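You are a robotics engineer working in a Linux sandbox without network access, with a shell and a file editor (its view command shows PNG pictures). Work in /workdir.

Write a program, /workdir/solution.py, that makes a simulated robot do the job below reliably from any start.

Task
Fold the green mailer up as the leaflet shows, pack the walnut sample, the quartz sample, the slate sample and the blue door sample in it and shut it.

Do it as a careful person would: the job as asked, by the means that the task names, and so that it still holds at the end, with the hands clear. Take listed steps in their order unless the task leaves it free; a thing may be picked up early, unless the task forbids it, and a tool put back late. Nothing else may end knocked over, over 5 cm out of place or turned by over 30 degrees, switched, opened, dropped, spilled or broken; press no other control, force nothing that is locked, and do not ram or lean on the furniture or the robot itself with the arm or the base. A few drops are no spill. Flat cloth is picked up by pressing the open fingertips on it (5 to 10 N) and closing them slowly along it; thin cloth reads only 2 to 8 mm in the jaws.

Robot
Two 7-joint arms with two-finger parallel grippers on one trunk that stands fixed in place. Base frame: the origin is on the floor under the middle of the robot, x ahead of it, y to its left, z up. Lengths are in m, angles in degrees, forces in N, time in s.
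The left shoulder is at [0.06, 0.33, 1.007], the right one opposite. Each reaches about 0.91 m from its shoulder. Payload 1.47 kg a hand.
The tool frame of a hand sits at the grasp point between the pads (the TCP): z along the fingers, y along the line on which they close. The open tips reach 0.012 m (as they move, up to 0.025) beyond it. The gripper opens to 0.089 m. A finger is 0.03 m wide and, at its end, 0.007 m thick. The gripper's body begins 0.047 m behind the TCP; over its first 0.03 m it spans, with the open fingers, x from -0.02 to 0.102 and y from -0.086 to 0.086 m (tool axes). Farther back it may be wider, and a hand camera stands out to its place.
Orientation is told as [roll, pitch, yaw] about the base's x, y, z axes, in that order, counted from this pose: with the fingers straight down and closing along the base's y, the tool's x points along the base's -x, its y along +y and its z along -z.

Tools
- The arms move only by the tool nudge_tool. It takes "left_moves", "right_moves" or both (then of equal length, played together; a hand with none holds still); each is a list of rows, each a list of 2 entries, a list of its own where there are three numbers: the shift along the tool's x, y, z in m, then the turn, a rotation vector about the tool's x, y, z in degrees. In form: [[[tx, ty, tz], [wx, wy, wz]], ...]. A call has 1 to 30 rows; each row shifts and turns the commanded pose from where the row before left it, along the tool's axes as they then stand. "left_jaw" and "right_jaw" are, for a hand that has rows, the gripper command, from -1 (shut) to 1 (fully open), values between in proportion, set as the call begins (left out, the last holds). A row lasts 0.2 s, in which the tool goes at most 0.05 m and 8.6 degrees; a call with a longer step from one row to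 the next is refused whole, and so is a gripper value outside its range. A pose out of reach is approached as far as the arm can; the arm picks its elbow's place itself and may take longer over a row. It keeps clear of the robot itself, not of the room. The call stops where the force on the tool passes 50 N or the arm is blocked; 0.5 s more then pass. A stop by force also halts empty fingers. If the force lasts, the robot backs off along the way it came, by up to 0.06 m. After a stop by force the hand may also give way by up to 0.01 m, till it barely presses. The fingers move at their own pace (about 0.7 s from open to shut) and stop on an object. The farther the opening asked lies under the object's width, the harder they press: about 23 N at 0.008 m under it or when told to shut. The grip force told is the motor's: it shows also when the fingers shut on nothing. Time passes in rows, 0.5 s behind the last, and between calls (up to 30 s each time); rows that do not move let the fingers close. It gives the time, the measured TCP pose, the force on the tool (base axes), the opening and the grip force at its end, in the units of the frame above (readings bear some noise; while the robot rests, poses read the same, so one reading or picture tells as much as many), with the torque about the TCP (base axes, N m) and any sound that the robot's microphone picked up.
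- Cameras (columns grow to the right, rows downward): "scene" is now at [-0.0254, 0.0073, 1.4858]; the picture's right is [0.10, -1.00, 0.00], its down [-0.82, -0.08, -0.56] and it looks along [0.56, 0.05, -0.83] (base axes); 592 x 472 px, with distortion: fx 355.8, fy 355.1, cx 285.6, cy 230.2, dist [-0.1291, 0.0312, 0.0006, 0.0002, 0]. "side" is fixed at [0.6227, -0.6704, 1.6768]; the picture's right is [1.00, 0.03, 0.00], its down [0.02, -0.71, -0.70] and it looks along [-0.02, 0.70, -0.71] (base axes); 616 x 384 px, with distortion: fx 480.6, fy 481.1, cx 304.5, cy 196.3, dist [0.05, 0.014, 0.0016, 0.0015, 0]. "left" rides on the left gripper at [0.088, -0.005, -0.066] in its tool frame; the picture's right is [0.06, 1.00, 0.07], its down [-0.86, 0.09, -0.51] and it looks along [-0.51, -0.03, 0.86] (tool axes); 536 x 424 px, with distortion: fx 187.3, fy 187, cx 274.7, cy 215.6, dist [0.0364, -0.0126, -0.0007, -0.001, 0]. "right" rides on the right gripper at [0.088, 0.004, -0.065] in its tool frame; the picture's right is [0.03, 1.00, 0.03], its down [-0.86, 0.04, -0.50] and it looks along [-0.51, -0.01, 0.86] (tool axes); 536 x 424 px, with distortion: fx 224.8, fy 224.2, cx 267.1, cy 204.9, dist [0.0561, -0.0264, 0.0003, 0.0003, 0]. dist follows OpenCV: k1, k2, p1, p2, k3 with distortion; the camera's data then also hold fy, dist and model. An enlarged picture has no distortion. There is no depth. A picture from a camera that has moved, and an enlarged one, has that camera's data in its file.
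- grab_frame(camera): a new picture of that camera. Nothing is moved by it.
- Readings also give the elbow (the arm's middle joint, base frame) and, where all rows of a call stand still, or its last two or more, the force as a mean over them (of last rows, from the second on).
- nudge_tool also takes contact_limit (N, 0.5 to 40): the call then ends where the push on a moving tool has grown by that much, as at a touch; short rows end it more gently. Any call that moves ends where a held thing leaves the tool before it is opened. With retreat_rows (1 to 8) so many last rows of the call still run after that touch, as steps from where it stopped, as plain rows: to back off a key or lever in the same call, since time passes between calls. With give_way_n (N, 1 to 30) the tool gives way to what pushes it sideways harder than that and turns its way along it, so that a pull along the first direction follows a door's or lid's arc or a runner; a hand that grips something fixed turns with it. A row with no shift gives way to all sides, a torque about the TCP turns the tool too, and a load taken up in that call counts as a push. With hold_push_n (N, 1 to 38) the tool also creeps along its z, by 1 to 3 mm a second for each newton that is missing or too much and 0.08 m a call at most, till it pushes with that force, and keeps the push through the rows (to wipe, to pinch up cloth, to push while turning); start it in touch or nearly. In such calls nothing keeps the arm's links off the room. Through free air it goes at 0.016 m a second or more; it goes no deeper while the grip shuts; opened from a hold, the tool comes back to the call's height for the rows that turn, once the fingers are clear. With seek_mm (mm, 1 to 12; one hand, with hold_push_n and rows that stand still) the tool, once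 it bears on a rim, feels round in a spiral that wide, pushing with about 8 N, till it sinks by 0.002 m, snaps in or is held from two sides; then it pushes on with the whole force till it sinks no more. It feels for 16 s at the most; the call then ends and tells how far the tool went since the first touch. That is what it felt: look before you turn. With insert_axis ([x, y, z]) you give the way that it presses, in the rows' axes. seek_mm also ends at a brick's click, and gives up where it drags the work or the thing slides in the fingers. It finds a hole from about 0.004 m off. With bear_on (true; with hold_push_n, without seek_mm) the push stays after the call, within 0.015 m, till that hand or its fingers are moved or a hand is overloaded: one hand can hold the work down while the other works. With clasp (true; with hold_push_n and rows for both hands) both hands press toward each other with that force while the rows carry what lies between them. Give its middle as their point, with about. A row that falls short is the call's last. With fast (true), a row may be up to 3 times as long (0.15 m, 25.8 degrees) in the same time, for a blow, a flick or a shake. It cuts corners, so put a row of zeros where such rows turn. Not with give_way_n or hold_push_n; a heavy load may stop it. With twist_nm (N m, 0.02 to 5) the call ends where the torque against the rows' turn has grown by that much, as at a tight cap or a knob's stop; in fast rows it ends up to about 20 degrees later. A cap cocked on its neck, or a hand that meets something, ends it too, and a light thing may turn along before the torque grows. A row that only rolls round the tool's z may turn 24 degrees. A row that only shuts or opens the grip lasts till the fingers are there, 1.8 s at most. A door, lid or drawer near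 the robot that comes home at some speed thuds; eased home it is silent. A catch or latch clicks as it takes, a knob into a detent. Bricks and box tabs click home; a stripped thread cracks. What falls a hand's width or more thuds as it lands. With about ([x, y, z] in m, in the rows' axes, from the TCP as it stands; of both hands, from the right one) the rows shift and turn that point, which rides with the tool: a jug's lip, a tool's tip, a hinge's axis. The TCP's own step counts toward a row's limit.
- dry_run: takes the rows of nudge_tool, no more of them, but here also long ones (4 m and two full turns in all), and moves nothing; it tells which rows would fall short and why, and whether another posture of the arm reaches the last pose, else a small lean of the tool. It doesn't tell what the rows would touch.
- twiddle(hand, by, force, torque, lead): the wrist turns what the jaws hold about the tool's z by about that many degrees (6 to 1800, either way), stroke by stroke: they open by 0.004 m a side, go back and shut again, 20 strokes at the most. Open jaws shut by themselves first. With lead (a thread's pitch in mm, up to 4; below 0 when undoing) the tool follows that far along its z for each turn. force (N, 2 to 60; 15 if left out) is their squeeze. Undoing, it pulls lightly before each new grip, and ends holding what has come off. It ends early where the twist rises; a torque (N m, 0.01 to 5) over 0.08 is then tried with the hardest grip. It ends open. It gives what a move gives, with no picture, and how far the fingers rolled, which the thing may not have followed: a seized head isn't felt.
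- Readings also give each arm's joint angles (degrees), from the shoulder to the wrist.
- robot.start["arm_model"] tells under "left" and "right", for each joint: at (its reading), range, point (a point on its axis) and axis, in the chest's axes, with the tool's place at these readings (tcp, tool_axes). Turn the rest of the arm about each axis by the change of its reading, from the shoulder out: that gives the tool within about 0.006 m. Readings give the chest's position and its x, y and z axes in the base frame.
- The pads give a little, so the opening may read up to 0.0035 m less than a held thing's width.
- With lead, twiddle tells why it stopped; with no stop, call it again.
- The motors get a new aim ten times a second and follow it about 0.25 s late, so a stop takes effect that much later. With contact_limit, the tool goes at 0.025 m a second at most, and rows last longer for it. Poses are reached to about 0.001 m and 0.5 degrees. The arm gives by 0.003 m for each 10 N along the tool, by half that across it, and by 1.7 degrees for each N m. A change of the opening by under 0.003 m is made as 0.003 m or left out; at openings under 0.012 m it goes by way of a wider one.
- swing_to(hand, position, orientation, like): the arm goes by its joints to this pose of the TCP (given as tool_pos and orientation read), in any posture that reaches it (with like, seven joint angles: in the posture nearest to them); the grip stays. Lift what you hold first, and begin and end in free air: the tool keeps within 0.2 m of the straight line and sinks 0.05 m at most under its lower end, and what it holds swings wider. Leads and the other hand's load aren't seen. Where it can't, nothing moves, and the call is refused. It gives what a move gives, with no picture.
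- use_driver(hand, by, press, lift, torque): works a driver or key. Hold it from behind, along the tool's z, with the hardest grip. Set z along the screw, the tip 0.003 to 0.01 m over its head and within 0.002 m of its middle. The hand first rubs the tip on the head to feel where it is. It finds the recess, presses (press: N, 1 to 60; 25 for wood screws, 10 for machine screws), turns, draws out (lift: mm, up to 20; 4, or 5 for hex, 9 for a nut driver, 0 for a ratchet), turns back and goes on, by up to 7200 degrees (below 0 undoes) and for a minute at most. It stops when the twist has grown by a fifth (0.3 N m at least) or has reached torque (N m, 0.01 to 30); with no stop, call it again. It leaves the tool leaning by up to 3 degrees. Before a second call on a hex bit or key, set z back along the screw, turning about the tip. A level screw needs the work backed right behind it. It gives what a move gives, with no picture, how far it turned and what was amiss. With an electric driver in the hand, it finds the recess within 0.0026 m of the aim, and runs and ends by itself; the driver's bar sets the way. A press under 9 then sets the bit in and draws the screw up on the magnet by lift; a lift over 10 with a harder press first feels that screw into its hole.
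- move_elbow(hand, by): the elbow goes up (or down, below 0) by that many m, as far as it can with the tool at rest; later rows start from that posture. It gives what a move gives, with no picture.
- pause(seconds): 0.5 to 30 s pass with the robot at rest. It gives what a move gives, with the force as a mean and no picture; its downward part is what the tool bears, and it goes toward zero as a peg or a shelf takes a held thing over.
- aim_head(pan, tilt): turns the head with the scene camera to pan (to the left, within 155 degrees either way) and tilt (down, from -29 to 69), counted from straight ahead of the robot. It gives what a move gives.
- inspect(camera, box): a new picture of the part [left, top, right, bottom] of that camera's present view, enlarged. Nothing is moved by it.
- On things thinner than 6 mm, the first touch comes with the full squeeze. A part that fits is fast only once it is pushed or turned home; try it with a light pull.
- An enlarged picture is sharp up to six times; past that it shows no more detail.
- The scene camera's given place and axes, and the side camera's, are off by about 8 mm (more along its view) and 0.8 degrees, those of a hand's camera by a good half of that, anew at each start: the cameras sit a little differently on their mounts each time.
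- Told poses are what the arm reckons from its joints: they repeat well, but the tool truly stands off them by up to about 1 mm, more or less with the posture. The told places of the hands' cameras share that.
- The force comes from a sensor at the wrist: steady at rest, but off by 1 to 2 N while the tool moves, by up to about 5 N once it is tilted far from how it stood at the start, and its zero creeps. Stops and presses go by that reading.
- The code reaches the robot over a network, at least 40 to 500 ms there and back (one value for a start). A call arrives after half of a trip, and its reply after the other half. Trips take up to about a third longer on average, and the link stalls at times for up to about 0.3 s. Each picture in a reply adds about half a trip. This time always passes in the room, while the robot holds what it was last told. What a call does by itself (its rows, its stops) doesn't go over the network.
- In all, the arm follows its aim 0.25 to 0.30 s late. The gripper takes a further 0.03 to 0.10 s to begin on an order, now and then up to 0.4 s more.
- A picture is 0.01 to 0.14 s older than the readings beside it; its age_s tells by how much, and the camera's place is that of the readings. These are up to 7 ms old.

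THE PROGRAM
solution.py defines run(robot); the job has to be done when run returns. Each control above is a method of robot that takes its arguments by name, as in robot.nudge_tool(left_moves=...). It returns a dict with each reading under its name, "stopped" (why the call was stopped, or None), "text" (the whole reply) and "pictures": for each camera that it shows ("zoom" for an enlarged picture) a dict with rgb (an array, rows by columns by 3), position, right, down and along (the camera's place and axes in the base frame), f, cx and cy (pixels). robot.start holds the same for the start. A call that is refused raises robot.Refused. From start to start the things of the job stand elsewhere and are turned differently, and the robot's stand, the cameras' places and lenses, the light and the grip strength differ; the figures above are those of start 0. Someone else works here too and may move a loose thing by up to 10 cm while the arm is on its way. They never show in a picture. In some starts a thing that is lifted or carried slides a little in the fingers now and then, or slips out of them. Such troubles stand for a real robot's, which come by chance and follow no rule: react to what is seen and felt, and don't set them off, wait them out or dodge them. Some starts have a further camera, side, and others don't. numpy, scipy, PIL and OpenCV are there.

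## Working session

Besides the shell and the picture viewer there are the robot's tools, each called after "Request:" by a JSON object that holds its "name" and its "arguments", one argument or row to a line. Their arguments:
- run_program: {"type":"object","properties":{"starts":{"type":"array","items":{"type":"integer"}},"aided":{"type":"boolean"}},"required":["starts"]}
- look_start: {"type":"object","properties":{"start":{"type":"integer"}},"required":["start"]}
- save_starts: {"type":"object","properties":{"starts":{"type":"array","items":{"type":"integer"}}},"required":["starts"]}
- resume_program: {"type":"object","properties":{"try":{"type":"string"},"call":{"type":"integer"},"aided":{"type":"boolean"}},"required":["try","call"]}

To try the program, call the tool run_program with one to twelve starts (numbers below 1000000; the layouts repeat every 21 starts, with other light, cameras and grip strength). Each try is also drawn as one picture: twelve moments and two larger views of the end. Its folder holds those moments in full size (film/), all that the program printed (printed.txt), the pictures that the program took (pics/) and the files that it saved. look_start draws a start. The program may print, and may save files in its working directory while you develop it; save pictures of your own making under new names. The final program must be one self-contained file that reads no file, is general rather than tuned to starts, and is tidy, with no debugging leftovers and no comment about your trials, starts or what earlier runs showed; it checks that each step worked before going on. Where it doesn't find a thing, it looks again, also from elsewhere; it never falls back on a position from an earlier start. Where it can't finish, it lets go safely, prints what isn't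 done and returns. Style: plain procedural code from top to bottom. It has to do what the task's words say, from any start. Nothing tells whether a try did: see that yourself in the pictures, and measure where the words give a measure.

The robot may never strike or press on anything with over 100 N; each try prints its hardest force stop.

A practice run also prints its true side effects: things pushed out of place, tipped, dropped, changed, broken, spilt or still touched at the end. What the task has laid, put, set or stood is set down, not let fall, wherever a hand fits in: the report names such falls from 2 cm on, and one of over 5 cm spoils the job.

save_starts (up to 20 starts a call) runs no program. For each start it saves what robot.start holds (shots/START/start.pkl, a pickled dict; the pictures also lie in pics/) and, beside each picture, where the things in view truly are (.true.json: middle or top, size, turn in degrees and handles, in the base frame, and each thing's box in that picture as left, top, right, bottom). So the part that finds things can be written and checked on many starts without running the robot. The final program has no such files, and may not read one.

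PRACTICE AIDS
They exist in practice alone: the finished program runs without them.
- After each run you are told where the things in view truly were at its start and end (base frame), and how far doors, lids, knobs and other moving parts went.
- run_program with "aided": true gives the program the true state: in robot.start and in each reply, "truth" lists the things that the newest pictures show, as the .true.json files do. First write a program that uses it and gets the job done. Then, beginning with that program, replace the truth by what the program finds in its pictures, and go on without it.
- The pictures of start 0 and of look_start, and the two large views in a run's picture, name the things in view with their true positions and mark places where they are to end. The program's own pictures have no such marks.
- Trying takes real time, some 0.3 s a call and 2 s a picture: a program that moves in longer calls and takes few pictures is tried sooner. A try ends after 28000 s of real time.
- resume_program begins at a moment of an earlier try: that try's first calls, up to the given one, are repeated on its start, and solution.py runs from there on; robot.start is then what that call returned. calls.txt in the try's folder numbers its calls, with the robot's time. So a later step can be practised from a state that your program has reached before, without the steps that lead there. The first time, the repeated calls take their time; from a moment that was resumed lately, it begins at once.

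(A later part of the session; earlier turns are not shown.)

Request:
{"name": "run_program", "arguments": {
  "starts": [611,612,613,614,615,616,617,618,619,620,621,622]
}}

```text
start 611: the program ran to its end; ended at 1043 s after 462 calls; force stops 0; side effects: none; picture: runs/097_start611/film.png
truly, at the start (base frame, m): green mailer middle [0.56, -0.015, 0.734], turned -8.0 degrees; walnut sample middle [0.838, -0.192, 0.74], turned 51.0 degrees; green mailer inside top [0.56, -0.011, 0.735], turned -8.0 degrees; quartz sample middle [0.595, 0.378, 0.74], turned 135.0 degrees; slate sample middle [0.56, -0.297, 0.74], turned 52.0 degrees; blue door sample middle [0.524, 0.455, 0.74], turned 29.0 degrees; green mailer left front ear middle [0.432, -0.077, 0.734], turned to -0.0 degrees (shut 90.0, open 0.0); green mailer front wall middle [0.548, -0.094, 0.734], turned to 0.0 degrees (shut 90.0, open 0.0); green mailer left lid wing middle [0.475, 0.158, 0.734], turned to 0.0 degrees (shut 90.0, open 0.0); green mailer left outer wall middle [0.433, 0.003, 0.734], turned to -0.0 degrees (shut 90.0, open 0.0); green mailer left wall top middle [0.401, 0.008, 0.734], turned to -0.0 degrees (shut 90.0, open 0.0); green mailer left inner wall middle [0.37, 0.012, 0.734], turned to -0.0 degrees (shut 90.0, open 0.0); green mailer tuck flap middle [0.593, 0.217, 0.734], turned to -0.0 degrees (shut 90.0, open 0.0); green mailer left back ear middle [0.455, 0.08, 0.734], turned to 0.0 degrees (shut 90.0, open 0.0); green mailer lid middle [0.582, 0.143, 0.734], turned to -0.0 degrees (shut 90.0, open 0.0); green mailer right front ear middle [0.665, -0.11, 0.734], turned to -0.0 degrees (shut 90.0, open 0.0)
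truly, at the end (base frame, m): green mailer middle [0.52, 0.017, 0.734], turned -90.0 degrees; walnut sample middle [0.545, -0.019, 0.743], turned 91.0 degrees; green mailer inside top [0.524, 0.017, 0.735], turned -90.0 degrees; quartz sample middle [0.501, -0.018, 0.743], turned -90.0 degrees; slate sample middle [0.545, 0.053, 0.743], turned -89.0 degrees; blue door sample middle [0.502, 0.052, 0.743], turned -90.0 degrees
truly, parts that move: green mailer left front ear turns from 90 (shut) to 0 (open) degrees: -0 at the start, -28.3 to 145.1 on the way, 89.4 at the end; green mailer front wall turns from 90 (shut) to 0 (open) degrees: 0 at the start, -2.5 to 147.1 on the way, 89.2 at the end; green mailer left lid wing turns from 90 (shut) to 0 (open) degrees: 0 at the start, 0 to 156.9 on the way, 92.8 at the end; green mailer left outer wall turns from 90 (shut) to 0 (open) degrees: -0 at the start, -0 to 90.5 on the way, 89.5 at the end; green mailer left wall top turns from 90 (shut) to 0 (open) degrees: -0 at the start, -0 to 99.7 on the way, 94.1 at the end; green mailer left inner wall turns from 90 (shut) to 0 (open) degrees: -0 at the start, -0 to 109 on the way, 85.2 at the end; green mailer tuck flap turns from 90 (shut) to 0 (open) degrees: -0 at the start, -0.3 to 118.1 on the way, 88.1 at the end; green mailer left back ear turns from 90 (shut) to 0 (open) degrees: 0 at the start, -22.3 to 145.1 on the way, 89.5 at the end
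The mailer is folded, packed and shut.

start 612: the program ran to its end; ended at 1107 s after 428 calls; force stops 0; side effects: none; picture: runs/097_start612/film.png
truly, at the start (base frame, m): green mailer middle [0.6, -0.101, 0.748], turned -63.0 degrees; walnut sample middle [0.882, 0.095, 0.755], turned 22.0 degrees; green mailer inside top [0.604, -0.1, 0.75], turned -63.0 degrees; quartz sample middle [0.753, 0.177, 0.755], turned -92.0 degrees; slate sample middle [0.443, -0.364, 0.755], turned -12.0 degrees; blue door sample middle [0.452, -0.493, 0.755], turned 38.0 degrees; green mailer left inner wall middle [0.514, 0.069, 0.748], turned to -0.0 degrees (shut 90.0, open 0.0); green mailer left wall top middle [0.528, 0.041, 0.748], turned to -0.0 degrees (shut 90.0, open 0.0); green mailer left outer wall middle [0.543, 0.012, 0.748], turned to -0.0 degrees (shut 90.0, open 0.0); green mailer left front ear middle [0.477, -0.033, 0.748], turned to -0.0 degrees (shut 90.0, open 0.0); green mailer left back ear middle [0.618, 0.039, 0.748], turned to 0.0 degrees (shut 90.0, open 0.0); green mailer front wall middle [0.529, -0.138, 0.748], turned to 0.0 degrees (shut 90.0, open 0.0); green mailer right front ear middle [0.583, -0.242, 0.748], turned to -0.0 degrees (shut 90.0, open 0.0); green mailer left lid wing middle [0.694, 0.067, 0.748], turned to 0.0 degrees (shut 90.0, open 0.0); green mailer right outer wall middle [0.658, -0.215, 0.748], turned to -0.0 degrees (shut 90.0, open 0.0); green mailer back wall middle [0.672, -0.065, 0.748], turned to -0.0 degrees (shut 90.0, open 0.0)
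truly, at the end (base frame, m): green mailer middle [0.579, -0.042, 0.748], turned -91.0 degrees; walnut sample middle [0.556, -0.079, 0.758], turned -92.0 degrees; green mailer inside top [0.583, -0.043, 0.75], turned -91.0 degrees; quartz sample middle [0.603, -0.079, 0.758], turned -90.0 degrees; slate sample middle [0.606, -0.007, 0.758], turned 88.0 degrees; blue door sample middle [0.558, -0.008, 0.758], turned -92.0 degrees
truly, parts that move: green mailer left inner wall turns from 90 (shut) to 0 (open) degrees: -0 at the start, -0 to 108.9 on the way, 85.3 at the end; green mailer left wall top turns from 90 (shut) to 0 (open) degrees: -0 at the start, -0 to 100.2 on the way, 94 at the end; green mailer left outer wall turns from 90 (shut) to 0 (open) degrees: -0 at the start, -0 to 90.6 on the way, 89.5 at the end; green mailer left front ear turns from 90 (shut) to 0 (open) degrees: -0 at the start, -24.2 to 146.6 on the way, 89.4 at the end; green mailer left back ear turns from 90 (shut) to 0 (open) degrees: 0 at the start, -22.4 to 140.7 on the way, 89.5 at the end; green mailer front wall turns from 90 (shut) to 0 (open) degrees: 0 at the start, -2.5 to 145.2 on the way, 89.2 at the end; green mailer right front ear turns from 90 (shut) to 0 (open) degrees: -0 at the start, -24.2 to 144.7 on the way, 89.4 at the end; green mailer left lid wing turns from 90 (shut) to 0 (open) degrees: 0 at the start, 0 to 151.3 on the way, 89.5 at the end
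The mailer is folded, packed and shut.

start 613: the program ran to its end; ended at 1123 s after 441 calls; force stops 0; side effects: none; picture: runs/097_start613/film.png
truly, at the start (base frame, m): green mailer middle [0.574, -0.293, 0.743], turned -85.0 degrees; walnut sample middle [0.714, -0.015, 0.75], turned -108.0 degrees; green mailer inside top [0.578, -0.293, 0.745], turned -85.0 degrees; quartz sample middle [0.609, -0.618, 0.75], turned 40.0 degrees; slate sample middle [0.538, 0.105, 0.75], turned 134.0 degrees; blue door sample middle [0.439, -0.491, 0.75], turned -40.0 degrees; green mailer left inner wall middle [0.556, -0.103, 0.743], turned to -0.0 degrees (shut 90.0, open 0.0); green mailer left wall top middle [0.559, -0.134, 0.743], turned to -0.0 degrees (shut 90.0, open 0.0); green mailer left front ear middle [0.485, -0.184, 0.743], turned to -0.0 degrees (shut 90.0, open 0.0); green mailer left outer wall middle [0.562, -0.167, 0.743], turned to -0.0 degrees (shut 90.0, open 0.0); green mailer right front ear middle [0.507, -0.418, 0.743], turned to -0.0 degrees (shut 90.0, open 0.0); green mailer right wall top middle [0.59, -0.453, 0.743], turned to -0.0 degrees (shut 90.0, open 0.0); green mailer right outer wall middle [0.586, -0.42, 0.743], turned to -0.0 degrees (shut 90.0, open 0.0); green mailer right inner wall middle [0.593, -0.484, 0.743], turned to -0.0 degrees (shut 90.0, open 0.0); green mailer left back ear middle [0.642, -0.169, 0.743], turned to 0.0 degrees (shut 90.0, open 0.0); green mailer front wall middle [0.495, -0.301, 0.743], turned to 0.0 degrees (shut 90.0, open 0.0)
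truly, at the end (base frame, m): green mailer middle [0.584, -0.048, 0.743], turned -90.0 degrees; walnut sample middle [0.609, -0.014, 0.753], turned -90.0 degrees; green mailer inside top [0.588, -0.048, 0.745], turned -90.0 degrees; quartz sample middle [0.562, -0.013, 0.753], turned -91.0 degrees; slate sample middle [0.61, -0.086, 0.753], turned -89.0 degrees; blue door sample middle [0.56, -0.085, 0.753], turned 90.0 degrees
truly, parts that move: green mailer left inner wall turns from 90 (shut) to 0 (open) degrees: -0 at the start, -0 to 108.8 on the way, 85.3 at the end; green mailer left wall top turns from 90 (shut) to 0 (open) degrees: -0 at the start, -0 to 99.6 on the way, 94 at the end; green mailer left front ear turns from 90 (shut) to 0 (open) degrees: -0 at the start, -27.9 to 145.7 on the way, 89.4 at the end; green mailer left outer wall turns from 90 (shut) to 0 (open) degrees: -0 at the start, -0 to 90.5 on the way, 89.5 at the end; green mailer right front ear turns from 90 (shut) to 0 (open) degrees: -0 at the start, -27.9 to 146.5 on the way, 89.4 at the end; green mailer right wall top turns from 90 (shut) to 0 (open) degrees: -0 at the start, -0 to 95.9 on the way, 93.9 at the end; green mailer right outer wall turns from 90 (shut) to 0 (open) degrees: -0 at the start, -0 to 91.1 on the way, 89.5 at the end; green mailer right inner wall turns from 90 (shut) to 0 (open) degrees: -0 at the start, -0 to 108.9 on the way, 85.3 at the end
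The mailer is folded, packed and shut.

start 614: the program ran to its end; ended at 1100 s after 423 calls; force stops 0; side effects: none; picture: runs/097_start614/film.png
truly, at the start (base frame, m): green mailer middle [0.598, 0.201, 0.733], turned -143.0 degrees; walnut sample middle [0.385, 0.305, 0.74], turned 106.0 degrees; green mailer inside top [0.6, 0.198, 0.735], turned -143.0 degrees; quartz sample middle [0.757, -0.251, 0.74], turned 136.0 degrees; slate sample middle [0.612, 0.496, 0.74], turned 42.0 degrees; blue door sample middle [0.562, -0.102, 0.74], turned 151.0 degrees; green mailer front wall middle [0.549, 0.265, 0.733], turned to 0.0 degrees (shut 90.0, open 0.0); green mailer left front ear middle [0.643, 0.335, 0.733], turned to -0.0 degrees (shut 90.0, open 0.0); green mailer right front ear middle [0.457, 0.192, 0.733], turned to -0.0 degrees (shut 90.0, open 0.0); green mailer left outer wall middle [0.699, 0.278, 0.733], turned to -0.0 degrees (shut 90.0, open 0.0); green mailer right inner wall middle [0.446, 0.084, 0.733], turned to -0.0 degrees (shut 90.0, open 0.0); green mailer right lid wing middle [0.609, 0.008, 0.733], turned to 0.0 degrees (shut 90.0, open 0.0); green mailer right back ear middle [0.553, 0.067, 0.733], turned to 0.0 degrees (shut 90.0, open 0.0); green mailer left wall top middle [0.725, 0.298, 0.733], turned to -0.0 degrees (shut 90.0, open 0.0); green mailer right outer wall middle [0.497, 0.123, 0.733], turned to -0.0 degrees (shut 90.0, open 0.0); green mailer right wall top middle [0.471, 0.104, 0.733], turned to -0.0 degrees (shut 90.0, open 0.0)
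truly, at the end (base frame, m): green mailer middle [0.528, 0.009, 0.733], turned -87.0 degrees; walnut sample middle [0.554, 0.047, 0.743], turned -86.0 degrees; green mailer inside top [0.532, 0.009, 0.735], turned -87.0 degrees; quartz sample middle [0.513, -0.026, 0.743], turned -87.0 degrees; slate sample middle [0.507, 0.045, 0.743], turned -88.0 degrees; blue door sample middle [0.556, -0.024, 0.743], turned -87.0 degrees
truly, parts that move: green mailer front wall turns from 90 (shut) to 0 (open) degrees: 0 at the start, -2.3 to 149.1 on the way, 89.3 at the end; green mailer left front ear turns from 90 (shut) to 0 (open) degrees: -0 at the start, -36.6 to 143.3 on the way, 89.4 at the end; green mailer right front ear turns from 90 (shut) to 0 (open) degrees: -0 at the start, -36.6 to 147.8 on the way, 89.4 at the end; green mailer left outer wall turns from 90 (shut) to 0 (open) degrees: -0 at the start, -0 to 90.5 on the way, 89.5 at the end; green mailer right inner wall turns from 90 (shut) to 0 (open) degrees: -0 at the start, -0 to 109.1 on the way, 85.3 at the end; green mailer right lid wing turns from 90 (shut) to 0 (open) degrees: 0 at the start, 0 to 154.6 on the way, 91.4 at the end; green mailer right back ear turns from 90 (shut) to 0 (open) degrees: 0 at the start, -20.7 to 141 on the way, 89.5 at the end; green mailer left wall top turns from 90 (shut) to 0 (open) degrees: -0 at the start, -0 to 99.8 on the way, 94.1 at the end
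The mailer is folded, packed and shut.

start 615: the program ran to its end; ended at 375 s after 192 calls; force stops 0; side effects: none; picture: runs/097_start615/film.png
truly, at the start (base frame, m): green mailer middle [0.619, 0.135, 0.735], turned 63.0 degrees; walnut sample middle [0.56, -0.146, 0.741], turned -46.0 degrees; green mailer inside top [0.616, 0.136, 0.736], turned 63.0 degrees; quartz sample middle [0.676, 0.412, 0.741], turned -103.0 degrees; slate sample middle [0.717, -0.145, 0.741], turned 170.0 degrees; blue door sample middle [0.531, 0.485, 0.741], turned 95.0 degrees; green mailer left inner wall middle [0.532, -0.036, 0.735], turned to -0.0 degrees (shut 90.0, open 0.0); green mailer left wall top middle [0.547, -0.008, 0.735], turned to -0.0 degrees (shut 90.0, open 0.0); green mailer left back ear middle [0.495, 0.066, 0.735], turned to 0.0 degrees (shut 90.0, open 0.0); green mailer left outer wall middle [0.561, 0.021, 0.735], turned to -0.0 degrees (shut 90.0, open 0.0); green mailer left lid wing middle [0.428, 0.111, 0.735], turned to 0.0 degrees (shut 90.0, open 0.0); green mailer left front ear middle [0.636, -0.006, 0.735], turned to -0.0 degrees (shut 90.0, open 0.0); green mailer tuck flap middle [0.41, 0.241, 0.735], turned to -0.0 degrees (shut 90.0, open 0.0); green mailer lid middle [0.477, 0.207, 0.735], turned to -0.0 degrees (shut 90.0, open 0.0); green mailer right lid wing middle [0.526, 0.303, 0.735], turned to 0.0 degrees (shut 90.0, open 0.0); green mailer back wall middle [0.547, 0.171, 0.735], turned to -0.0 degrees (shut 90.0, open 0.0)
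truly, at the end (base frame, m): green mailer middle [0.616, -0.022, 0.735], turned 10.0 degrees; walnut sample middle [0.687, -0.281, 0.741], turned -45.0 degrees; green mailer inside top [0.615, -0.018, 0.736], turned 10.0 degrees; quartz sample middle [0.676, 0.412, 0.741], turned -103.0 degrees; slate sample middle [0.69, -0.402, 0.741], turned 168.0 degrees; blue door sample middle [0.531, 0.485, 0.741], turned 95.0 degrees
truly, parts that move: green mailer left inner wall turns from 90 (shut) to 0 (open) degrees: -0 at the start, -0 to -0 on the way, -0 at the end; green mailer left wall top turns from 90 (shut) to 0 (open) degrees: -0 at the start, -0.1 to -0 on the way, -0.1 at the end; green mailer left back ear turns from 90 (shut) to 0 (open) degrees: 0 at the start, -0.1 to 0 on the way, -0.1 at the end; green mailer left outer wall turns from 90 (shut) to 0 (open) degrees: -0 at the start, -0 to 0.2 on the way, 0.2 at the end; green mailer left lid wing turns from 90 (shut) to 0 (open) degrees: 0 at the start, -0.1 to 0 on the way, -0.1 at the end; green mailer left front ear turns from 90 (shut) to 0 (open) degrees: -0 at the start, -0 to 0.9 on the way, 0.9 at the end; green mailer tuck flap turns from 90 (shut) to 0 (open) degrees: -0 at the start, -0 to 0.2 on the way, 0.2 at the end; green mailer lid turns from 90 (shut) to 0 (open) degrees: -0 at the start, -0.4 to -0 on the way, -0.4 at the end
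Stopped: the blank doesn't come to the table's edge. Not done: raise the back wall, fold the front wall, fold the back wall, fold the left ears, fold the right ears, lock the right side, lock the left side, pack the samples, fold the tuck, fold the left wing, fold the right wing, shut the lid.

start 616: the program ran to its end; ended at 1073 s after 477 calls; force stops 0; side effects: none; picture: runs/097_start616/film.png
truly, at the start (base frame, m): green mailer middle [0.547, -0.014, 0.734], turned -110.0 degrees; walnut sample middle [0.731, 0.196, 0.74], turned -104.0 degrees; green mailer inside top [0.551, -0.015, 0.735], turned -110.0 degrees; quartz sample middle [0.574, -0.445, 0.74], turned 146.0 degrees; slate sample middle [0.601, 0.264, 0.74], turned 131.0 degrees; blue door sample middle [0.703, -0.287, 0.74], turned 167.0 degrees; green mailer left front ear middle [0.513, 0.124, 0.734], turned to -0.0 degrees (shut 90.0, open 0.0); green mailer right inner wall middle [0.482, -0.193, 0.734], turned to 0.0 degrees (shut 90.0, open 0.0); green mailer front wall middle [0.472, 0.014, 0.734], turned to 0.0 degrees (shut 90.0, open 0.0); green mailer right wall top middle [0.492, -0.164, 0.734], turned to -0.0 degrees (shut 90.0, open 0.0); green mailer left outer wall middle [0.591, 0.106, 0.734], turned to -0.0 degrees (shut 90.0, open 0.0); green mailer right front ear middle [0.433, -0.097, 0.734], turned to -0.0 degrees (shut 90.0, open 0.0); green mailer left wall top middle [0.602, 0.137, 0.734], turned to -0.0 degrees (shut 90.0, open 0.0); green mailer right outer wall middle [0.503, -0.133, 0.734], turned to -0.0 degrees (shut 90.0, open 0.0); green mailer left inner wall middle [0.613, 0.166, 0.734], turned to -0.0 degrees (shut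 90.0, open 0.0); green mailer right back ear middle [0.581, -0.151, 0.734], turned to 0.0 degrees (shut 90.0, open 0.0)
truly, at the end (base frame, m): green mailer middle [0.574, -0.015, 0.734], turned -90.0 degrees; walnut sample middle [0.556, -0.052, 0.743], turned 90.0 degrees; green mailer inside top [0.578, -0.015, 0.735], turned -90.0 degrees; quartz sample middle [0.554, 0.02, 0.743], turned -90.0 degrees; slate sample middle [0.603, -0.051, 0.743], turned -90.0 degrees; blue door sample middle [0.6, 0.02, 0.743], turned -91.0 degrees
truly, parts that move: green mailer left front ear turns from 90 (shut) to 0 (open) degrees: -0 at the start, -26 to 146.2 on the way, 89.4 at the end; green mailer right inner wall turns from 90 (shut) to 0 (open) degrees: 0 at the start, 0 to 109.3 on the way, 85.3 at the end; green mailer front wall turns from 90 (shut) to 0 (open) degrees: 0 at the start, -2.2 to 145.8 on the way, 89.2 at the end; green mailer right wall top turns from 90 (shut) to 0 (open) degrees: -0 at the start, -0 to 94 on the way, 93.9 at the end; green mailer left outer wall turns from 90 (shut) to 0 (open) degrees: -0 at the start, -0 to 90.5 on the way, 89.5 at the end; green mailer right front ear turns from 90 (shut) to 0 (open) degrees: -0 at the start, -26 to 144.8 on the way, 89.4 at the end; green mailer left wall top turns from 90 (shut) to 0 (open) degrees: -0 at the start, -0 to 99.5 on the way, 94 at the end; green mailer right outer wall turns from 90 (shut) to 0 (open) degrees: -0 at the start, -0 to 91.2 on the way, 89.5 at the end
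The mailer is folded, packed and shut.

start 617: the program ran to its end; ended at 1176 s after 518 calls; force stops 0; side effects: none; picture: runs/097_start617/film.png
truly, at the start (base frame, m): green mailer middle [0.58, -0.156, 0.736], turned 89.0 degrees; walnut sample middle [0.553, -0.402, 0.742], turned 164.0 degrees; green mailer inside top [0.576, -0.156, 0.737], turned 89.0 degrees; quartz sample middle [0.779, 0.012, 0.742], turned 54.0 degrees; slate sample middle [0.623, 0.154, 0.742], turned -24.0 degrees; blue door sample middle [0.428, -0.337, 0.742], turned 89.0 degrees; green mailer left lid wing middle [0.418, -0.262, 0.736], turned to 0.0 degrees (shut 90.0, open 0.0); green mailer left back ear middle [0.499, -0.273, 0.736], turned to 0.0 degrees (shut 90.0, open 0.0); green mailer left outer wall middle [0.578, -0.284, 0.736], turned to -0.0 degrees (shut 90.0, open 0.0); green mailer left wall top middle [0.577, -0.316, 0.736], turned to -0.0 degrees (shut 90.0, open 0.0); green mailer lid middle [0.42, -0.154, 0.736], turned to -0.0 degrees (shut 90.0, open 0.0); green mailer back wall middle [0.499, -0.155, 0.736], turned to -0.0 degrees (shut 90.0, open 0.0); green mailer left inner wall middle [0.577, -0.348, 0.736], turned to -0.0 degrees (shut 90.0, open 0.0); green mailer tuck flap middle [0.345, -0.153, 0.736], turned to -0.0 degrees (shut 90.0, open 0.0); green mailer left front ear middle [0.657, -0.275, 0.736], turned to -0.0 degrees (shut 90.0, open 0.0); green mailer right lid wing middle [0.421, -0.046, 0.736], turned to 0.0 degrees (shut 90.0, open 0.0)
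truly, at the end (base frame, m): green mailer middle [0.564, -0.028, 0.736], turned -91.0 degrees; walnut sample middle [0.546, -0.063, 0.745], turned -91.0 degrees; green mailer inside top [0.568, -0.028, 0.737], turned -91.0 degrees; quartz sample middle [0.543, 0.007, 0.745], turned -91.0 degrees; slate sample middle [0.589, -0.063, 0.745], turned -91.0 degrees; blue door sample middle [0.592, 0.008, 0.745], turned -91.0 degrees
truly, parts that move: green mailer left lid wing turns from 90 (shut) to 0 (open) degrees: 0 at the start, 0 to 152.1 on the way, 89.5 at the end; green mailer left back ear turns from 90 (shut) to 0 (open) degrees: 0 at the start, -23 to 142.4 on the way, 89.5 at the end; green mailer left outer wall turns from 90 (shut) to 0 (open) degrees: -0 at the start, -0 to 90.5 on the way, 89.5 at the end; green mailer left wall top turns from 90 (shut) to 0 (open) degrees: -0 at the start, -0 to 99.8 on the way, 94.1 at the end; green mailer lid turns from 90 (shut) to 0 (open) degrees: -0 at the start, -6.8 to 91.5 on the way, 91.5 at the end; green mailer back wall turns from 90 (shut) to 0 (open) degrees: -0 at the start, -0.1 to 146.3 on the way, 91.2 at the end; green mailer left inner wall turns from 90 (shut) to 0 (open) degrees: -0 at the start, -0 to 109.1 on the way, 85.2 at the end; green mailer tuck flap turns from 90 (shut) to 0 (open) degrees: -0 at the start, -1.3 to 117.7 on the way, 88.1 at the end
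The mailer is folded, packed and shut.

start 618: the program ran to its end; ended at 1041 s after 453 calls; force stops 0; side effects: none; picture: runs/097_start618/film.png
truly, at the start (base frame, m): green mailer middle [0.632, 0.17, 0.745], turned 158.0 degrees; walnut sample middle [0.524, 0.528, 0.752], turned 81.0 degrees; green mailer inside top [0.631, 0.166, 0.747], turned 158.0 degrees; quartz sample middle [0.747, 0.432, 0.752], turned 106.0 degrees; slate sample middle [0.639, -0.107, 0.752], turned -96.0 degrees; blue door sample middle [0.511, -0.184, 0.752], turned 121.0 degrees; green mailer right front ear middle [0.553, 0.287, 0.745], turned to -0.0 degrees (shut 90.0, open 0.0); green mailer tuck flap middle [0.544, -0.048, 0.745], turned to -0.0 degrees (shut 90.0, open 0.0); green mailer right inner wall middle [0.455, 0.241, 0.745], turned to -0.0 degrees (shut 90.0, open 0.0); green mailer right lid wing middle [0.472, 0.062, 0.745], turned to 0.0 degrees (shut 90.0, open 0.0); green mailer right wall top middle [0.484, 0.23, 0.745], turned to -0.0 degrees (shut 90.0, open 0.0); green mailer lid middle [0.572, 0.022, 0.745], turned to -0.0 degrees (shut 90.0, open 0.0); green mailer right outer wall middle [0.514, 0.217, 0.745], turned to -0.0 degrees (shut 90.0, open 0.0); green mailer right back ear middle [0.494, 0.14, 0.745], turned to 0.0 degrees (shut 90.0, open 0.0); green mailer back wall middle [0.602, 0.095, 0.745], turned to -0.0 degrees (shut 90.0, open 0.0); green mailer front wall middle [0.662, 0.244, 0.745], turned to 0.0 degrees (shut 90.0, open 0.0)
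truly, at the end (base frame, m): green mailer middle [0.532, 0.046, 0.745], turned -91.0 degrees; walnut sample middle [0.512, 0.082, 0.755], turned -91.0 degrees; green mailer inside top [0.536, 0.046, 0.747], turned -91.0 degrees; quartz sample middle [0.51, 0.01, 0.755], turned -91.0 degrees; slate sample middle [0.559, 0.081, 0.755], turned 89.0 degrees; blue door sample middle [0.56, 0.008, 0.755], turned -90.0 degrees
truly, parts that move: green mailer right front ear turns from 90 (shut) to 0 (open) degrees: -0 at the start, -27.9 to 147.5 on the way, 89.4 at the end; green mailer tuck flap turns from 90 (shut) to 0 (open) degrees: -0 at the start, -1.9 to 116.9 on the way, 88.1 at the end; green mailer right inner wall turns from 90 (shut) to 0 (open) degrees: -0 at the start, -0 to 109.4 on the way, 85.3 at the end; green mailer right lid wing turns from 90 (shut) to 0 (open) degrees: 0 at the start, 0 to 153.1 on the way, 90 at the end; green mailer right wall top turns from 90 (shut) to 0 (open) degrees: -0 at the start, -0 to 98 on the way, 94 at the end; green mailer lid turns from 90 (shut) to 0 (open) degrees: -0 at the start, -6.5 to 91.4 on the way, 91.4 at the end; green mailer right outer wall turns from 90 (shut) to 0 (open) degrees: -0 at the start, -0 to 90.5 on the way, 89.5 at the end; green mailer right back ear turns from 90 (shut) to 0 (open) degrees: 0 at the start, -25.3 to 143.8 on the way, 89.5 at the end
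The mailer is folded, packed and shut.

start 619: the program ran to its end; ended at 1181 s after 447 calls; force stops 0; side effects: none; picture: runs/097_start619/film.png
truly, at the start (base frame, m): green mailer middle [0.571, -0.088, 0.738], turned -73.0 degrees; walnut sample middle [0.437, -0.343, 0.744], turned -51.0 degrees; green mailer inside top [0.575, -0.087, 0.739], turned -73.0 degrees; quartz sample middle [0.613, 0.23, 0.744], turned 135.0 degrees; slate sample middle [0.603, -0.383, 0.744], turned 25.0 degrees; blue door sample middle [0.432, 0.218, 0.744], turned -130.0 degrees; green mailer left inner wall middle [0.515, 0.095, 0.738], turned to -0.0 degrees (shut 90.0, open 0.0); green mailer left wall top middle [0.524, 0.065, 0.738], turned to -0.0 degrees (shut 90.0, open 0.0); green mailer left front ear middle [0.461, 0.001, 0.738], turned to -0.0 degrees (shut 90.0, open 0.0); green mailer left outer wall middle [0.533, 0.034, 0.738], turned to -0.0 degrees (shut 90.0, open 0.0); green mailer left back ear middle [0.612, 0.047, 0.738], turned to 0.0 degrees (shut 90.0, open 0.0); green mailer front wall middle [0.494, -0.112, 0.738], turned to 0.0 degrees (shut 90.0, open 0.0); green mailer right front ear middle [0.529, -0.224, 0.738], turned to -0.0 degrees (shut 90.0, open 0.0); green mailer left lid wing middle [0.692, 0.062, 0.738], turned to 0.0 degrees (shut 90.0, open 0.0); green mailer back wall middle [0.648, -0.065, 0.738], turned to -0.0 degrees (shut 90.0, open 0.0); green mailer right outer wall middle [0.608, -0.21, 0.738], turned to -0.0 degrees (shut 90.0, open 0.0)
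truly, at the end (base frame, m): green mailer middle [0.512, -0.017, 0.738], turned -90.0 degrees; walnut sample middle [0.491, -0.053, 0.747], turned 90.0 degrees; green mailer inside top [0.516, -0.017, 0.739], turned -90.0 degrees; quartz sample middle [0.536, -0.056, 0.747], turned -90.0 degrees; slate sample middle [0.537, 0.017, 0.747], turned 90.0 degrees; blue door sample middle [0.49, 0.017, 0.747], turned 90.0 degrees
truly, parts that move: green mailer left inner wall turns from 90 (shut) to 0 (open) degrees: -0 at the start, -0 to 109 on the way, 85.3 at the end; green mailer left wall top turns from 90 (shut) to 0 (open) degrees: -0 at the start, -0 to 99.5 on the way, 94 at the end; green mailer left front ear turns from 90 (shut) to 0 (open) degrees: -0 at the start, -27.9 to 146.1 on the way, 89.4 at the end; green mailer left outer wall turns from 90 (shut) to 0 (open) degrees: -0 at the start, -0 to 90.5 on the way, 89.5 at the end; green mailer left back ear turns from 90 (shut) to 0 (open) degrees: 0 at the start, -23.7 to 144.2 on the way, 89.5 at the end; green mailer front wall turns from 90 (shut) to 0 (open) degrees: 0 at the start, -2.5 to 147 on the way, 89.3 at the end; green mailer right front ear turns from 90 (shut) to 0 (open) degrees: -0 at the start, -27.9 to 146.8 on the way, 89.4 at the end; green mailer left lid wing turns from 90 (shut) to 0 (open) degrees: 0 at the start, 0 to 156.2 on the way, 92.5 at the end
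The mailer is folded, packed and shut.

start 620: the program ran to its end; ended at 1068 s after 462 calls; force stops 0; side effects: none; picture: runs/097_start620/film.png
truly, at the start (base frame, m): green mailer middle [0.514, 0.102, 0.736], turned -87.0 degrees; walnut sample middle [0.736, -0.105, 0.743], turned -29.0 degrees; green mailer inside top [0.518, 0.102, 0.738], turned -87.0 degrees; quartz sample middle [0.418, 0.344, 0.743], turned -162.0 degrees; slate sample middle [0.575, 0.34, 0.743], turned 99.0 degrees; blue door sample middle [0.489, -0.212, 0.743], turned 164.0 degrees; green mailer right inner wall middle [0.524, -0.089, 0.736], turned to -0.0 degrees (shut 90.0, open 0.0); green mailer right wall top middle [0.522, -0.058, 0.736], turned to -0.0 degrees (shut 90.0, open 0.0); green mailer right front ear middle [0.441, -0.019, 0.736], turned to -0.0 degrees (shut 90.0, open 0.0); green mailer left front ear middle [0.43, 0.215, 0.736], turned to -0.0 degrees (shut 90.0, open 0.0); green mailer right outer wall middle [0.521, -0.026, 0.736], turned to -0.0 degrees (shut 90.0, open 0.0); green mailer left outer wall middle [0.508, 0.229, 0.736], turned to -0.0 degrees (shut 90.0, open 0.0); green mailer left wall top middle [0.507, 0.261, 0.736], turned to -0.0 degrees (shut 90.0, open 0.0); green mailer left inner wall middle [0.505, 0.293, 0.736], turned to -0.0 degrees (shut 90.0, open 0.0); green mailer front wall middle [0.434, 0.098, 0.736], turned to 0.0 degrees (shut 90.0, open 0.0); green mailer right back ear middle [0.599, -0.012, 0.736], turned to 0.0 degrees (shut 90.0, open 0.0)
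truly, at the end (base frame, m): green mailer middle [0.527, 0.011, 0.736], turned -89.0 degrees; walnut sample middle [0.553, -0.024, 0.746], turned -88.0 degrees; green mailer inside top [0.531, 0.011, 0.738], turned -89.0 degrees; quartz sample middle [0.508, 0.046, 0.746], turned 92.0 degrees; slate sample middle [0.51, -0.026, 0.746], turned -89.0 degrees; blue door sample middle [0.552, 0.047, 0.746], turned -88.0 degrees
truly, parts that move: green mailer right inner wall turns from 90 (shut) to 0 (open) degrees: -0 at the start, -0 to 108.8 on the way, 85.2 at the end; green mailer right wall top turns from 90 (shut) to 0 (open) degrees: -0 at the start, -0 to 97.9 on the way, 94 at the end; green mailer right front ear turns from 90 (shut) to 0 (open) degrees: -0 at the start, -35 to 146.8 on the way, 89.4 at the end; green mailer left front ear turns from 90 (shut) to 0 (open) degrees: -0 at the start, -35 to 145.6 on the way, 89.4 at the end; green mailer right outer wall turns from 90 (shut) to 0 (open) degrees: -0 at the start, -0 to 90.9 on the way, 89.5 at the end; green mailer left outer wall turns from 90 (shut) to 0 (open) degrees: -0 at the start, -0 to 90.5 on the way, 89.5 at the end; green mailer left wall top turns from 90 (shut) to 0 (open) degrees: -0 at the start, -0 to 98.6 on the way, 94.1 at the end; green mailer left inner wall turns from 90 (shut) to 0 (open) degrees: -0 at the start, -0 to 108.9 on the way, 85.2 at the end
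The mailer is folded, packed and shut.

start 621: the program ran to its end; ended at 1165 s after 490 calls; force stops 0; side effects: none; picture: runs/097_start621/film.png
truly, at the start (base frame, m): green mailer middle [0.603, 0.04, 0.743], turned -129.0 degrees; walnut sample middle [0.579, 0.403, 0.75], turned 38.0 degrees; green mailer inside top [0.606, 0.037, 0.745], turned -129.0 degrees; quartz sample middle [0.786, 0.252, 0.75], turned -148.0 degrees; slate sample middle [0.651, -0.249, 0.75], turned -125.0 degrees; blue door sample middle [0.594, -0.349, 0.75], turned -121.0 degrees; green mailer right inner wall middle [0.484, -0.109, 0.743], turned to 0.0 degrees (shut 90.0, open 0.0); green mailer right wall top middle [0.503, -0.085, 0.743], turned to -0.0 degrees (shut 90.0, open 0.0); green mailer right outer wall middle [0.524, -0.06, 0.743], turned to -0.0 degrees (shut 90.0, open 0.0); green mailer right back ear middle [0.592, -0.101, 0.743], turned to 0.0 degrees (shut 90.0, open 0.0); green mailer right lid wing middle [0.66, -0.144, 0.743], turned to 0.0 degrees (shut 90.0, open 0.0); green mailer right front ear middle [0.468, -0.002, 0.743], turned to -0.0 degrees (shut 90.0, open 0.0); green mailer front wall middle [0.541, 0.09, 0.743], turned to 0.0 degrees (shut 90.0, open 0.0); green mailer left front ear middle [0.615, 0.181, 0.743], turned to -0.0 degrees (shut 90.0, open 0.0); green mailer back wall middle [0.666, -0.011, 0.743], turned to -0.0 degrees (shut 90.0, open 0.0); green mailer lid middle [0.728, -0.06, 0.743], turned to -0.0 degrees (shut 90.0, open 0.0)
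truly, at the end (base frame, m): green mailer middle [0.585, 0.003, 0.743], turned -95.0 degrees; walnut sample middle [0.563, -0.03, 0.753], turned -95.0 degrees; green mailer inside top [0.589, 0.003, 0.745], turned -95.0 degrees; quartz sample middle [0.608, -0.034, 0.753], turned -94.0 degrees; slate sample middle [0.617, 0.036, 0.753], turned -96.0 degrees; blue door sample middle [0.569, 0.04, 0.753], turned 85.0 degrees
truly, parts that move: green mailer right inner wall turns from 90 (shut) to 0 (open) degrees: 0 at the start, 0 to 108.7 on the way, 85.4 at the end; green mailer right wall top turns from 90 (shut) to 0 (open) degrees: -0 at the start, -0 to 94 on the way, 93.9 at the end; green mailer right outer wall turns from 90 (shut) to 0 (open) degrees: -0 at the start, -0.1 to 91.3 on the way, 89.5 at the end; green mailer right back ear turns from 90 (shut) to 0 (open) degrees: 0 at the start, -21.3 to 141.4 on the way, 89.5 at the end; green mailer right lid wing turns from 90 (shut) to 0 (open) degrees: 0 at the start, 0 to 151.9 on the way, 88.9 at the end; green mailer right front ear turns from 90 (shut) to 0 (open) degrees: -0 at the start, -27.9 to 147.6 on the way, 89.4 at the end; green mailer front wall turns from 90 (shut) to 0 (open) degrees: 0 at the start, -2.7 to 146.7 on the way, 89.3 at the end; green mailer left front ear turns from 90 (shut) to 0 (open) degrees: -0 at the start, -27.9 to 146.5 on the way, 89.4 at the end
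The mailer is folded, packed and shut.

start 622: the program ran to its end; ended at 1168 s after 461 calls; force stops 0; side effects: none; picture: runs/097_start622/film.png
truly, at the start (base frame, m): green mailer middle [0.575, 0.228, 0.733], turned 98.0 degrees; walnut sample middle [0.755, -0.049, 0.739], turned 48.0 degrees; green mailer inside top [0.571, 0.228, 0.734], turned 98.0 degrees; quartz sample middle [0.578, 0.502, 0.739], turned 12.0 degrees; slate sample middle [0.45, 0.521, 0.739], turned -23.0 degrees; blue door sample middle [0.827, 0.033, 0.739], turned 110.0 degrees; green mailer right inner wall middle [0.547, 0.418, 0.733], turned to -0.0 degrees (shut 90.0, open 0.0); green mailer right wall top middle [0.552, 0.386, 0.733], turned to -0.0 degrees (shut 90.0, open 0.0); green mailer right outer wall middle [0.557, 0.354, 0.733], turned to -0.0 degrees (shut 90.0, open 0.0); green mailer right back ear middle [0.48, 0.333, 0.733], turned to 0.0 degrees (shut 90.0, open 0.0); green mailer right lid wing middle [0.401, 0.313, 0.733], turned to 0.0 degrees (shut 90.0, open 0.0); green mailer right front ear middle [0.636, 0.356, 0.733], turned to -0.0 degrees (shut 90.0, open 0.0); green mailer back wall middle [0.495, 0.217, 0.733], turned to -0.0 degrees (shut 90.0, open 0.0); green mailer lid middle [0.417, 0.206, 0.733], turned to -0.0 degrees (shut 90.0, open 0.0); green mailer front wall middle [0.654, 0.24, 0.733], turned to 0.0 degrees (shut 90.0, open 0.0); green mailer tuck flap middle [0.342, 0.195, 0.733], turned to -0.0 degrees (shut 90.0, open 0.0)
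truly, at the end (base frame, m): green mailer middle [0.58, 0.027, 0.733], turned -91.0 degrees; walnut sample middle [0.606, -0.01, 0.742], turned 90.0 degrees; green mailer inside top [0.584, 0.027, 0.734], turned -91.0 degrees; quartz sample middle [0.559, -0.009, 0.742], turned -91.0 degrees; slate sample middle [0.561, 0.063, 0.742], turned 88.0 degrees; blue door sample middle [0.607, 0.063, 0.742], turned -91.0 degrees
truly, parts that move: green mailer right inner wall turns from 90 (shut) to 0 (open) degrees: -0 at the start, -0 to 108.9 on the way, 85.3 at the end; green mailer right wall top turns from 90 (shut) to 0 (open) degrees: -0 at the start, -0 to 99 on the way, 94 at the end; green mailer right outer wall turns from 90 (shut) to 0 (open) degrees: -0 at the start, -0 to 90.5 on the way, 89.5 at the end; green mailer right back ear turns from 90 (shut) to 0 (open) degrees: 0 at the start, -23 to 143.7 on the way, 89.5 at the end; green mailer right lid wing turns from 90 (shut) to 0 (open) degrees: 0 at the start, 0 to 152.4 on the way, 90.2 at the end; green mailer right front ear turns from 90 (shut) to 0 (open) degrees: -0 at the start, -27.9 to 143.8 on the way, 89.4 at the end; green mailer back wall turns from 90 (shut) to 0 (open) degrees: -0 at the start, -0.1 to 146.3 on the way, 91.2 at the end; green mailer lid turns from 90 (shut) to 0 (open) degrees: -0 at the start, -6.6 to 91.4 on the way, 91.4 at the end
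The mailer is folded, packed and shut.
```

```bash
cd /workdir && cmp solution.py final_097.py; cut -c1-150 runs/097_start615/calls.txt | sed -n 60,195p; ls runs/097_start615 runs/097_start615/pics | head -150 | tr '\n' ' '
```

```text
60 120.2 s inspect
61 121.3 s inspect
62 122.5 s inspect
63 125.7 s swing_to
64 127.9 s swing_to
65 129.6 s nudge_tool
66 131.1 s nudge_tool
67 138.8 s nudge_tool
68 140.2 s nudge_tool
69 142.9 s swing_to
70 144.8 s swing_to
71 145.0 s inspect
72 149.0 s swing_to
73 151.8 s swing_to
74 154.3 s nudge_tool
75 155.8 s nudge_tool
76 160.5 s nudge_tool
77 161.9 s nudge_tool
78 164.1 s swing_to
79 167.1 s swing_to
80 167.3 s inspect
81 167.7 s grab_frame
82 168.7 s inspect
83 172.0 s swing_to
84 174.9 s swing_to
85 177.4 s nudge_tool
86 178.8 s nudge_tool
87 180.6 s nudge_tool
88 182.0 s nudge_tool
89 184.5 s swing_to
90 187.4 s swing_to
91 187.6 s inspect
92 188.0 s grab_frame
93 189.0 s inspect
94 192.3 s swing_to
95 195.2 s swing_to
96 196.9 s nudge_tool
97 198.4 s nudge_tool
98 200.1 s nudge_tool
99 201.5 s nudge_tool
100 204.0 s swing_to
101 206.9 s swing_to
102 207.1 s inspect
103 207.5 s grab_frame
104 208.5 s inspect
105 211.9 s swing_to
106 214.1 s swing_to
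107 215.8 s nudge_tool
108 217.2 s nudge_tool
109 218.6 s nudge_tool
110 219.9 s nudge_tool
111 222.3 s swing_to
112 224.5 s swing_to
113 224.6 s inspect
114 225.0 s grab_frame
115 226.0 s inspect
116 229.3 s swing_to
117 231.5 s swing_to
118 233.2 s nudge_tool
119 234.7 s nudge_tool
120 235.9 s nudge_tool
121 237.2 s nudge_tool
122 239.5 s swing_to
123 241.6 s swing_to
124 241.8 s inspect
125 242.2 s grab_frame
126 243.2 s inspect
127 246.6 s swing_to
128 249.6 s swing_to
129 251.3 s nudge_tool
130 252.8 s nudge_tool
131 253.9 s nudge_tool
132 256.0 s nudge_tool
133 258.3 s swing_to
134 260.6 s swing_to
135 260.8 s inspect
136 261.2 s grab_frame
137 262.1 s inspect
138 265.5 s swing_to
139 268.5 s swing_to
140 270.2 s nudge_tool
141 271.6 s nudge_tool
142 274.0 s nudge_tool
143 275.4 s nudge_tool
144 278.0 s swing_to
145 280.9 s swing_to
146 281.1 s inspect
147 281.5 s grab_frame
148 282.5 s inspect
149 286.0 s swing_to
150 290.4 s swing_to
151 292.1 s nudge_tool
152 293.6 s nudge_tool
153 295.2 s nudge_tool
154 296.6 s nudge_tool
155 299.1 s swing_to
156 302.7 s swing_to
157 302.8 s inspect
158 303.2 s grab_frame
159 304.2 s inspect
160 307.6 s swing_to
161 311.2 s swing_to
162 312.9 s nudge_tool
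163 314.4 s nudge_tool
164 315.8 s nudge_tool
165 317.2 s nudge_tool
166 319.6 s swing_to
167 323.1 s swing_to
168 323.3 s inspect
169 323.7 s grab_frame
170 324.6 s inspect
171 328.0 s swing_to
172 331.6 s swing_to
173 333.3 s nudge_tool
174 334.8 s nudge_tool
175 336.0 s nudge_tool
176 337.3 s nudge_tool
177 339.6 s swing_to
178 343.1 s swing_to
179 343.3 s inspect
180 343.7 s grab_frame
181 344.7 s inspect
182 348.8 s swing_to
183 352.4 s swing_to
184 354.1 s nudge_tool
185 355.6 s nudge_tool
186 363.1 s nudge_tool
187 364.5 s nudge_tool
188 368.1 s swing_to
189 371.1 s swing_to
190 371.2 s inspect
191 373.0 s nudge_tool
192 374.5 s nudge_tool
runs/097_start615: calls.txt film film.png pics printed.txt solution.py  runs/097_start615/pics: 000_left.json 000_left.png 000_right.json 000_right.png 000_scene.json 000_scene.png 000_side.json 000_side.png 005_scene.json 005_scene.png 006_scene.json 006_scene.png 007_zoom.json 007_zoom.png 016_left.json 016_left.png 017_zoom.json 017_zoom.png 019_zoom.json 019_zoom.png 022_zoom.json 022_zoom.png 024_scene.json 024_scene.png 025_zoom.json 025_zoom.png 026_scene.json 026_scene.png 027_scene.json 027_scene.png 028_zoom.json 028_zoom.png 029_zoom.json 029_zoom.png 030_zoom.json 030_zoom.png 032_zoom.json 032_zoom.png 036_right.json 036_right.png 037_zoom.json 037_zoom.png 050_scene.json 050_scene.png 051_zoom.json 051_zoom.png 052_zoom.json 052_zoom.png 053_zoom.json 053_zoom.png 055_zoom.json 055_zoom.png 059_zoom.json 059_zoom.png 072_scene.json 072_scene.png 073_zoom.json 073_zoom.png 074_zoom.json 074_zoom.png 075_zoom.json 075_zoom.png 076_zoom.json 076_zoom.png 078_zoom.json 078_zoom.png 089_zoom.json 089_zoom.png 100_zoom.json 100_zoom.png 101_scene.json 101_scene.png 102_zoom.json 102_zoom.png 113_zoom.json 113_zoom.png 114_scene.json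 114_scene.png 115_zoom.json 115_zoom.png 125_zoom.json 125_zoom.png 126_scene.json 126_scene.png 127_zoom.json 127_zoom.png 137_zoom.json 137_zoom.png 138_scene.json 138_scene.png 139_zoom.json 139_zoom.png 149_zoom.json 149_zoom.png 150_scene.json 150_scene.png 151_zoom.json 151_zoom.png 161_zoom.json 161_zoom.png 162_scene.json 162_scene.png 163_zoom.json 163_zoom.png 173_zoom.json 173_zoom.png 174_scene.json 174_scene.png 175_zoom.json 175_zoom.png 185_zoom.json 185_zoom.png 186_scene.json 186_scene.png 187_zoom.json 187_zoom.png 197_zoom.json 197_zoom.png 198_scene.json 198_scene.png 199_zoom.json 199_zoom.png 209_zoom.json 209_zoom.png 210_scene.json 210_scene.png 211_zoom.json 211_zoom.png 221_zoom.json 221_zoom.png 
```

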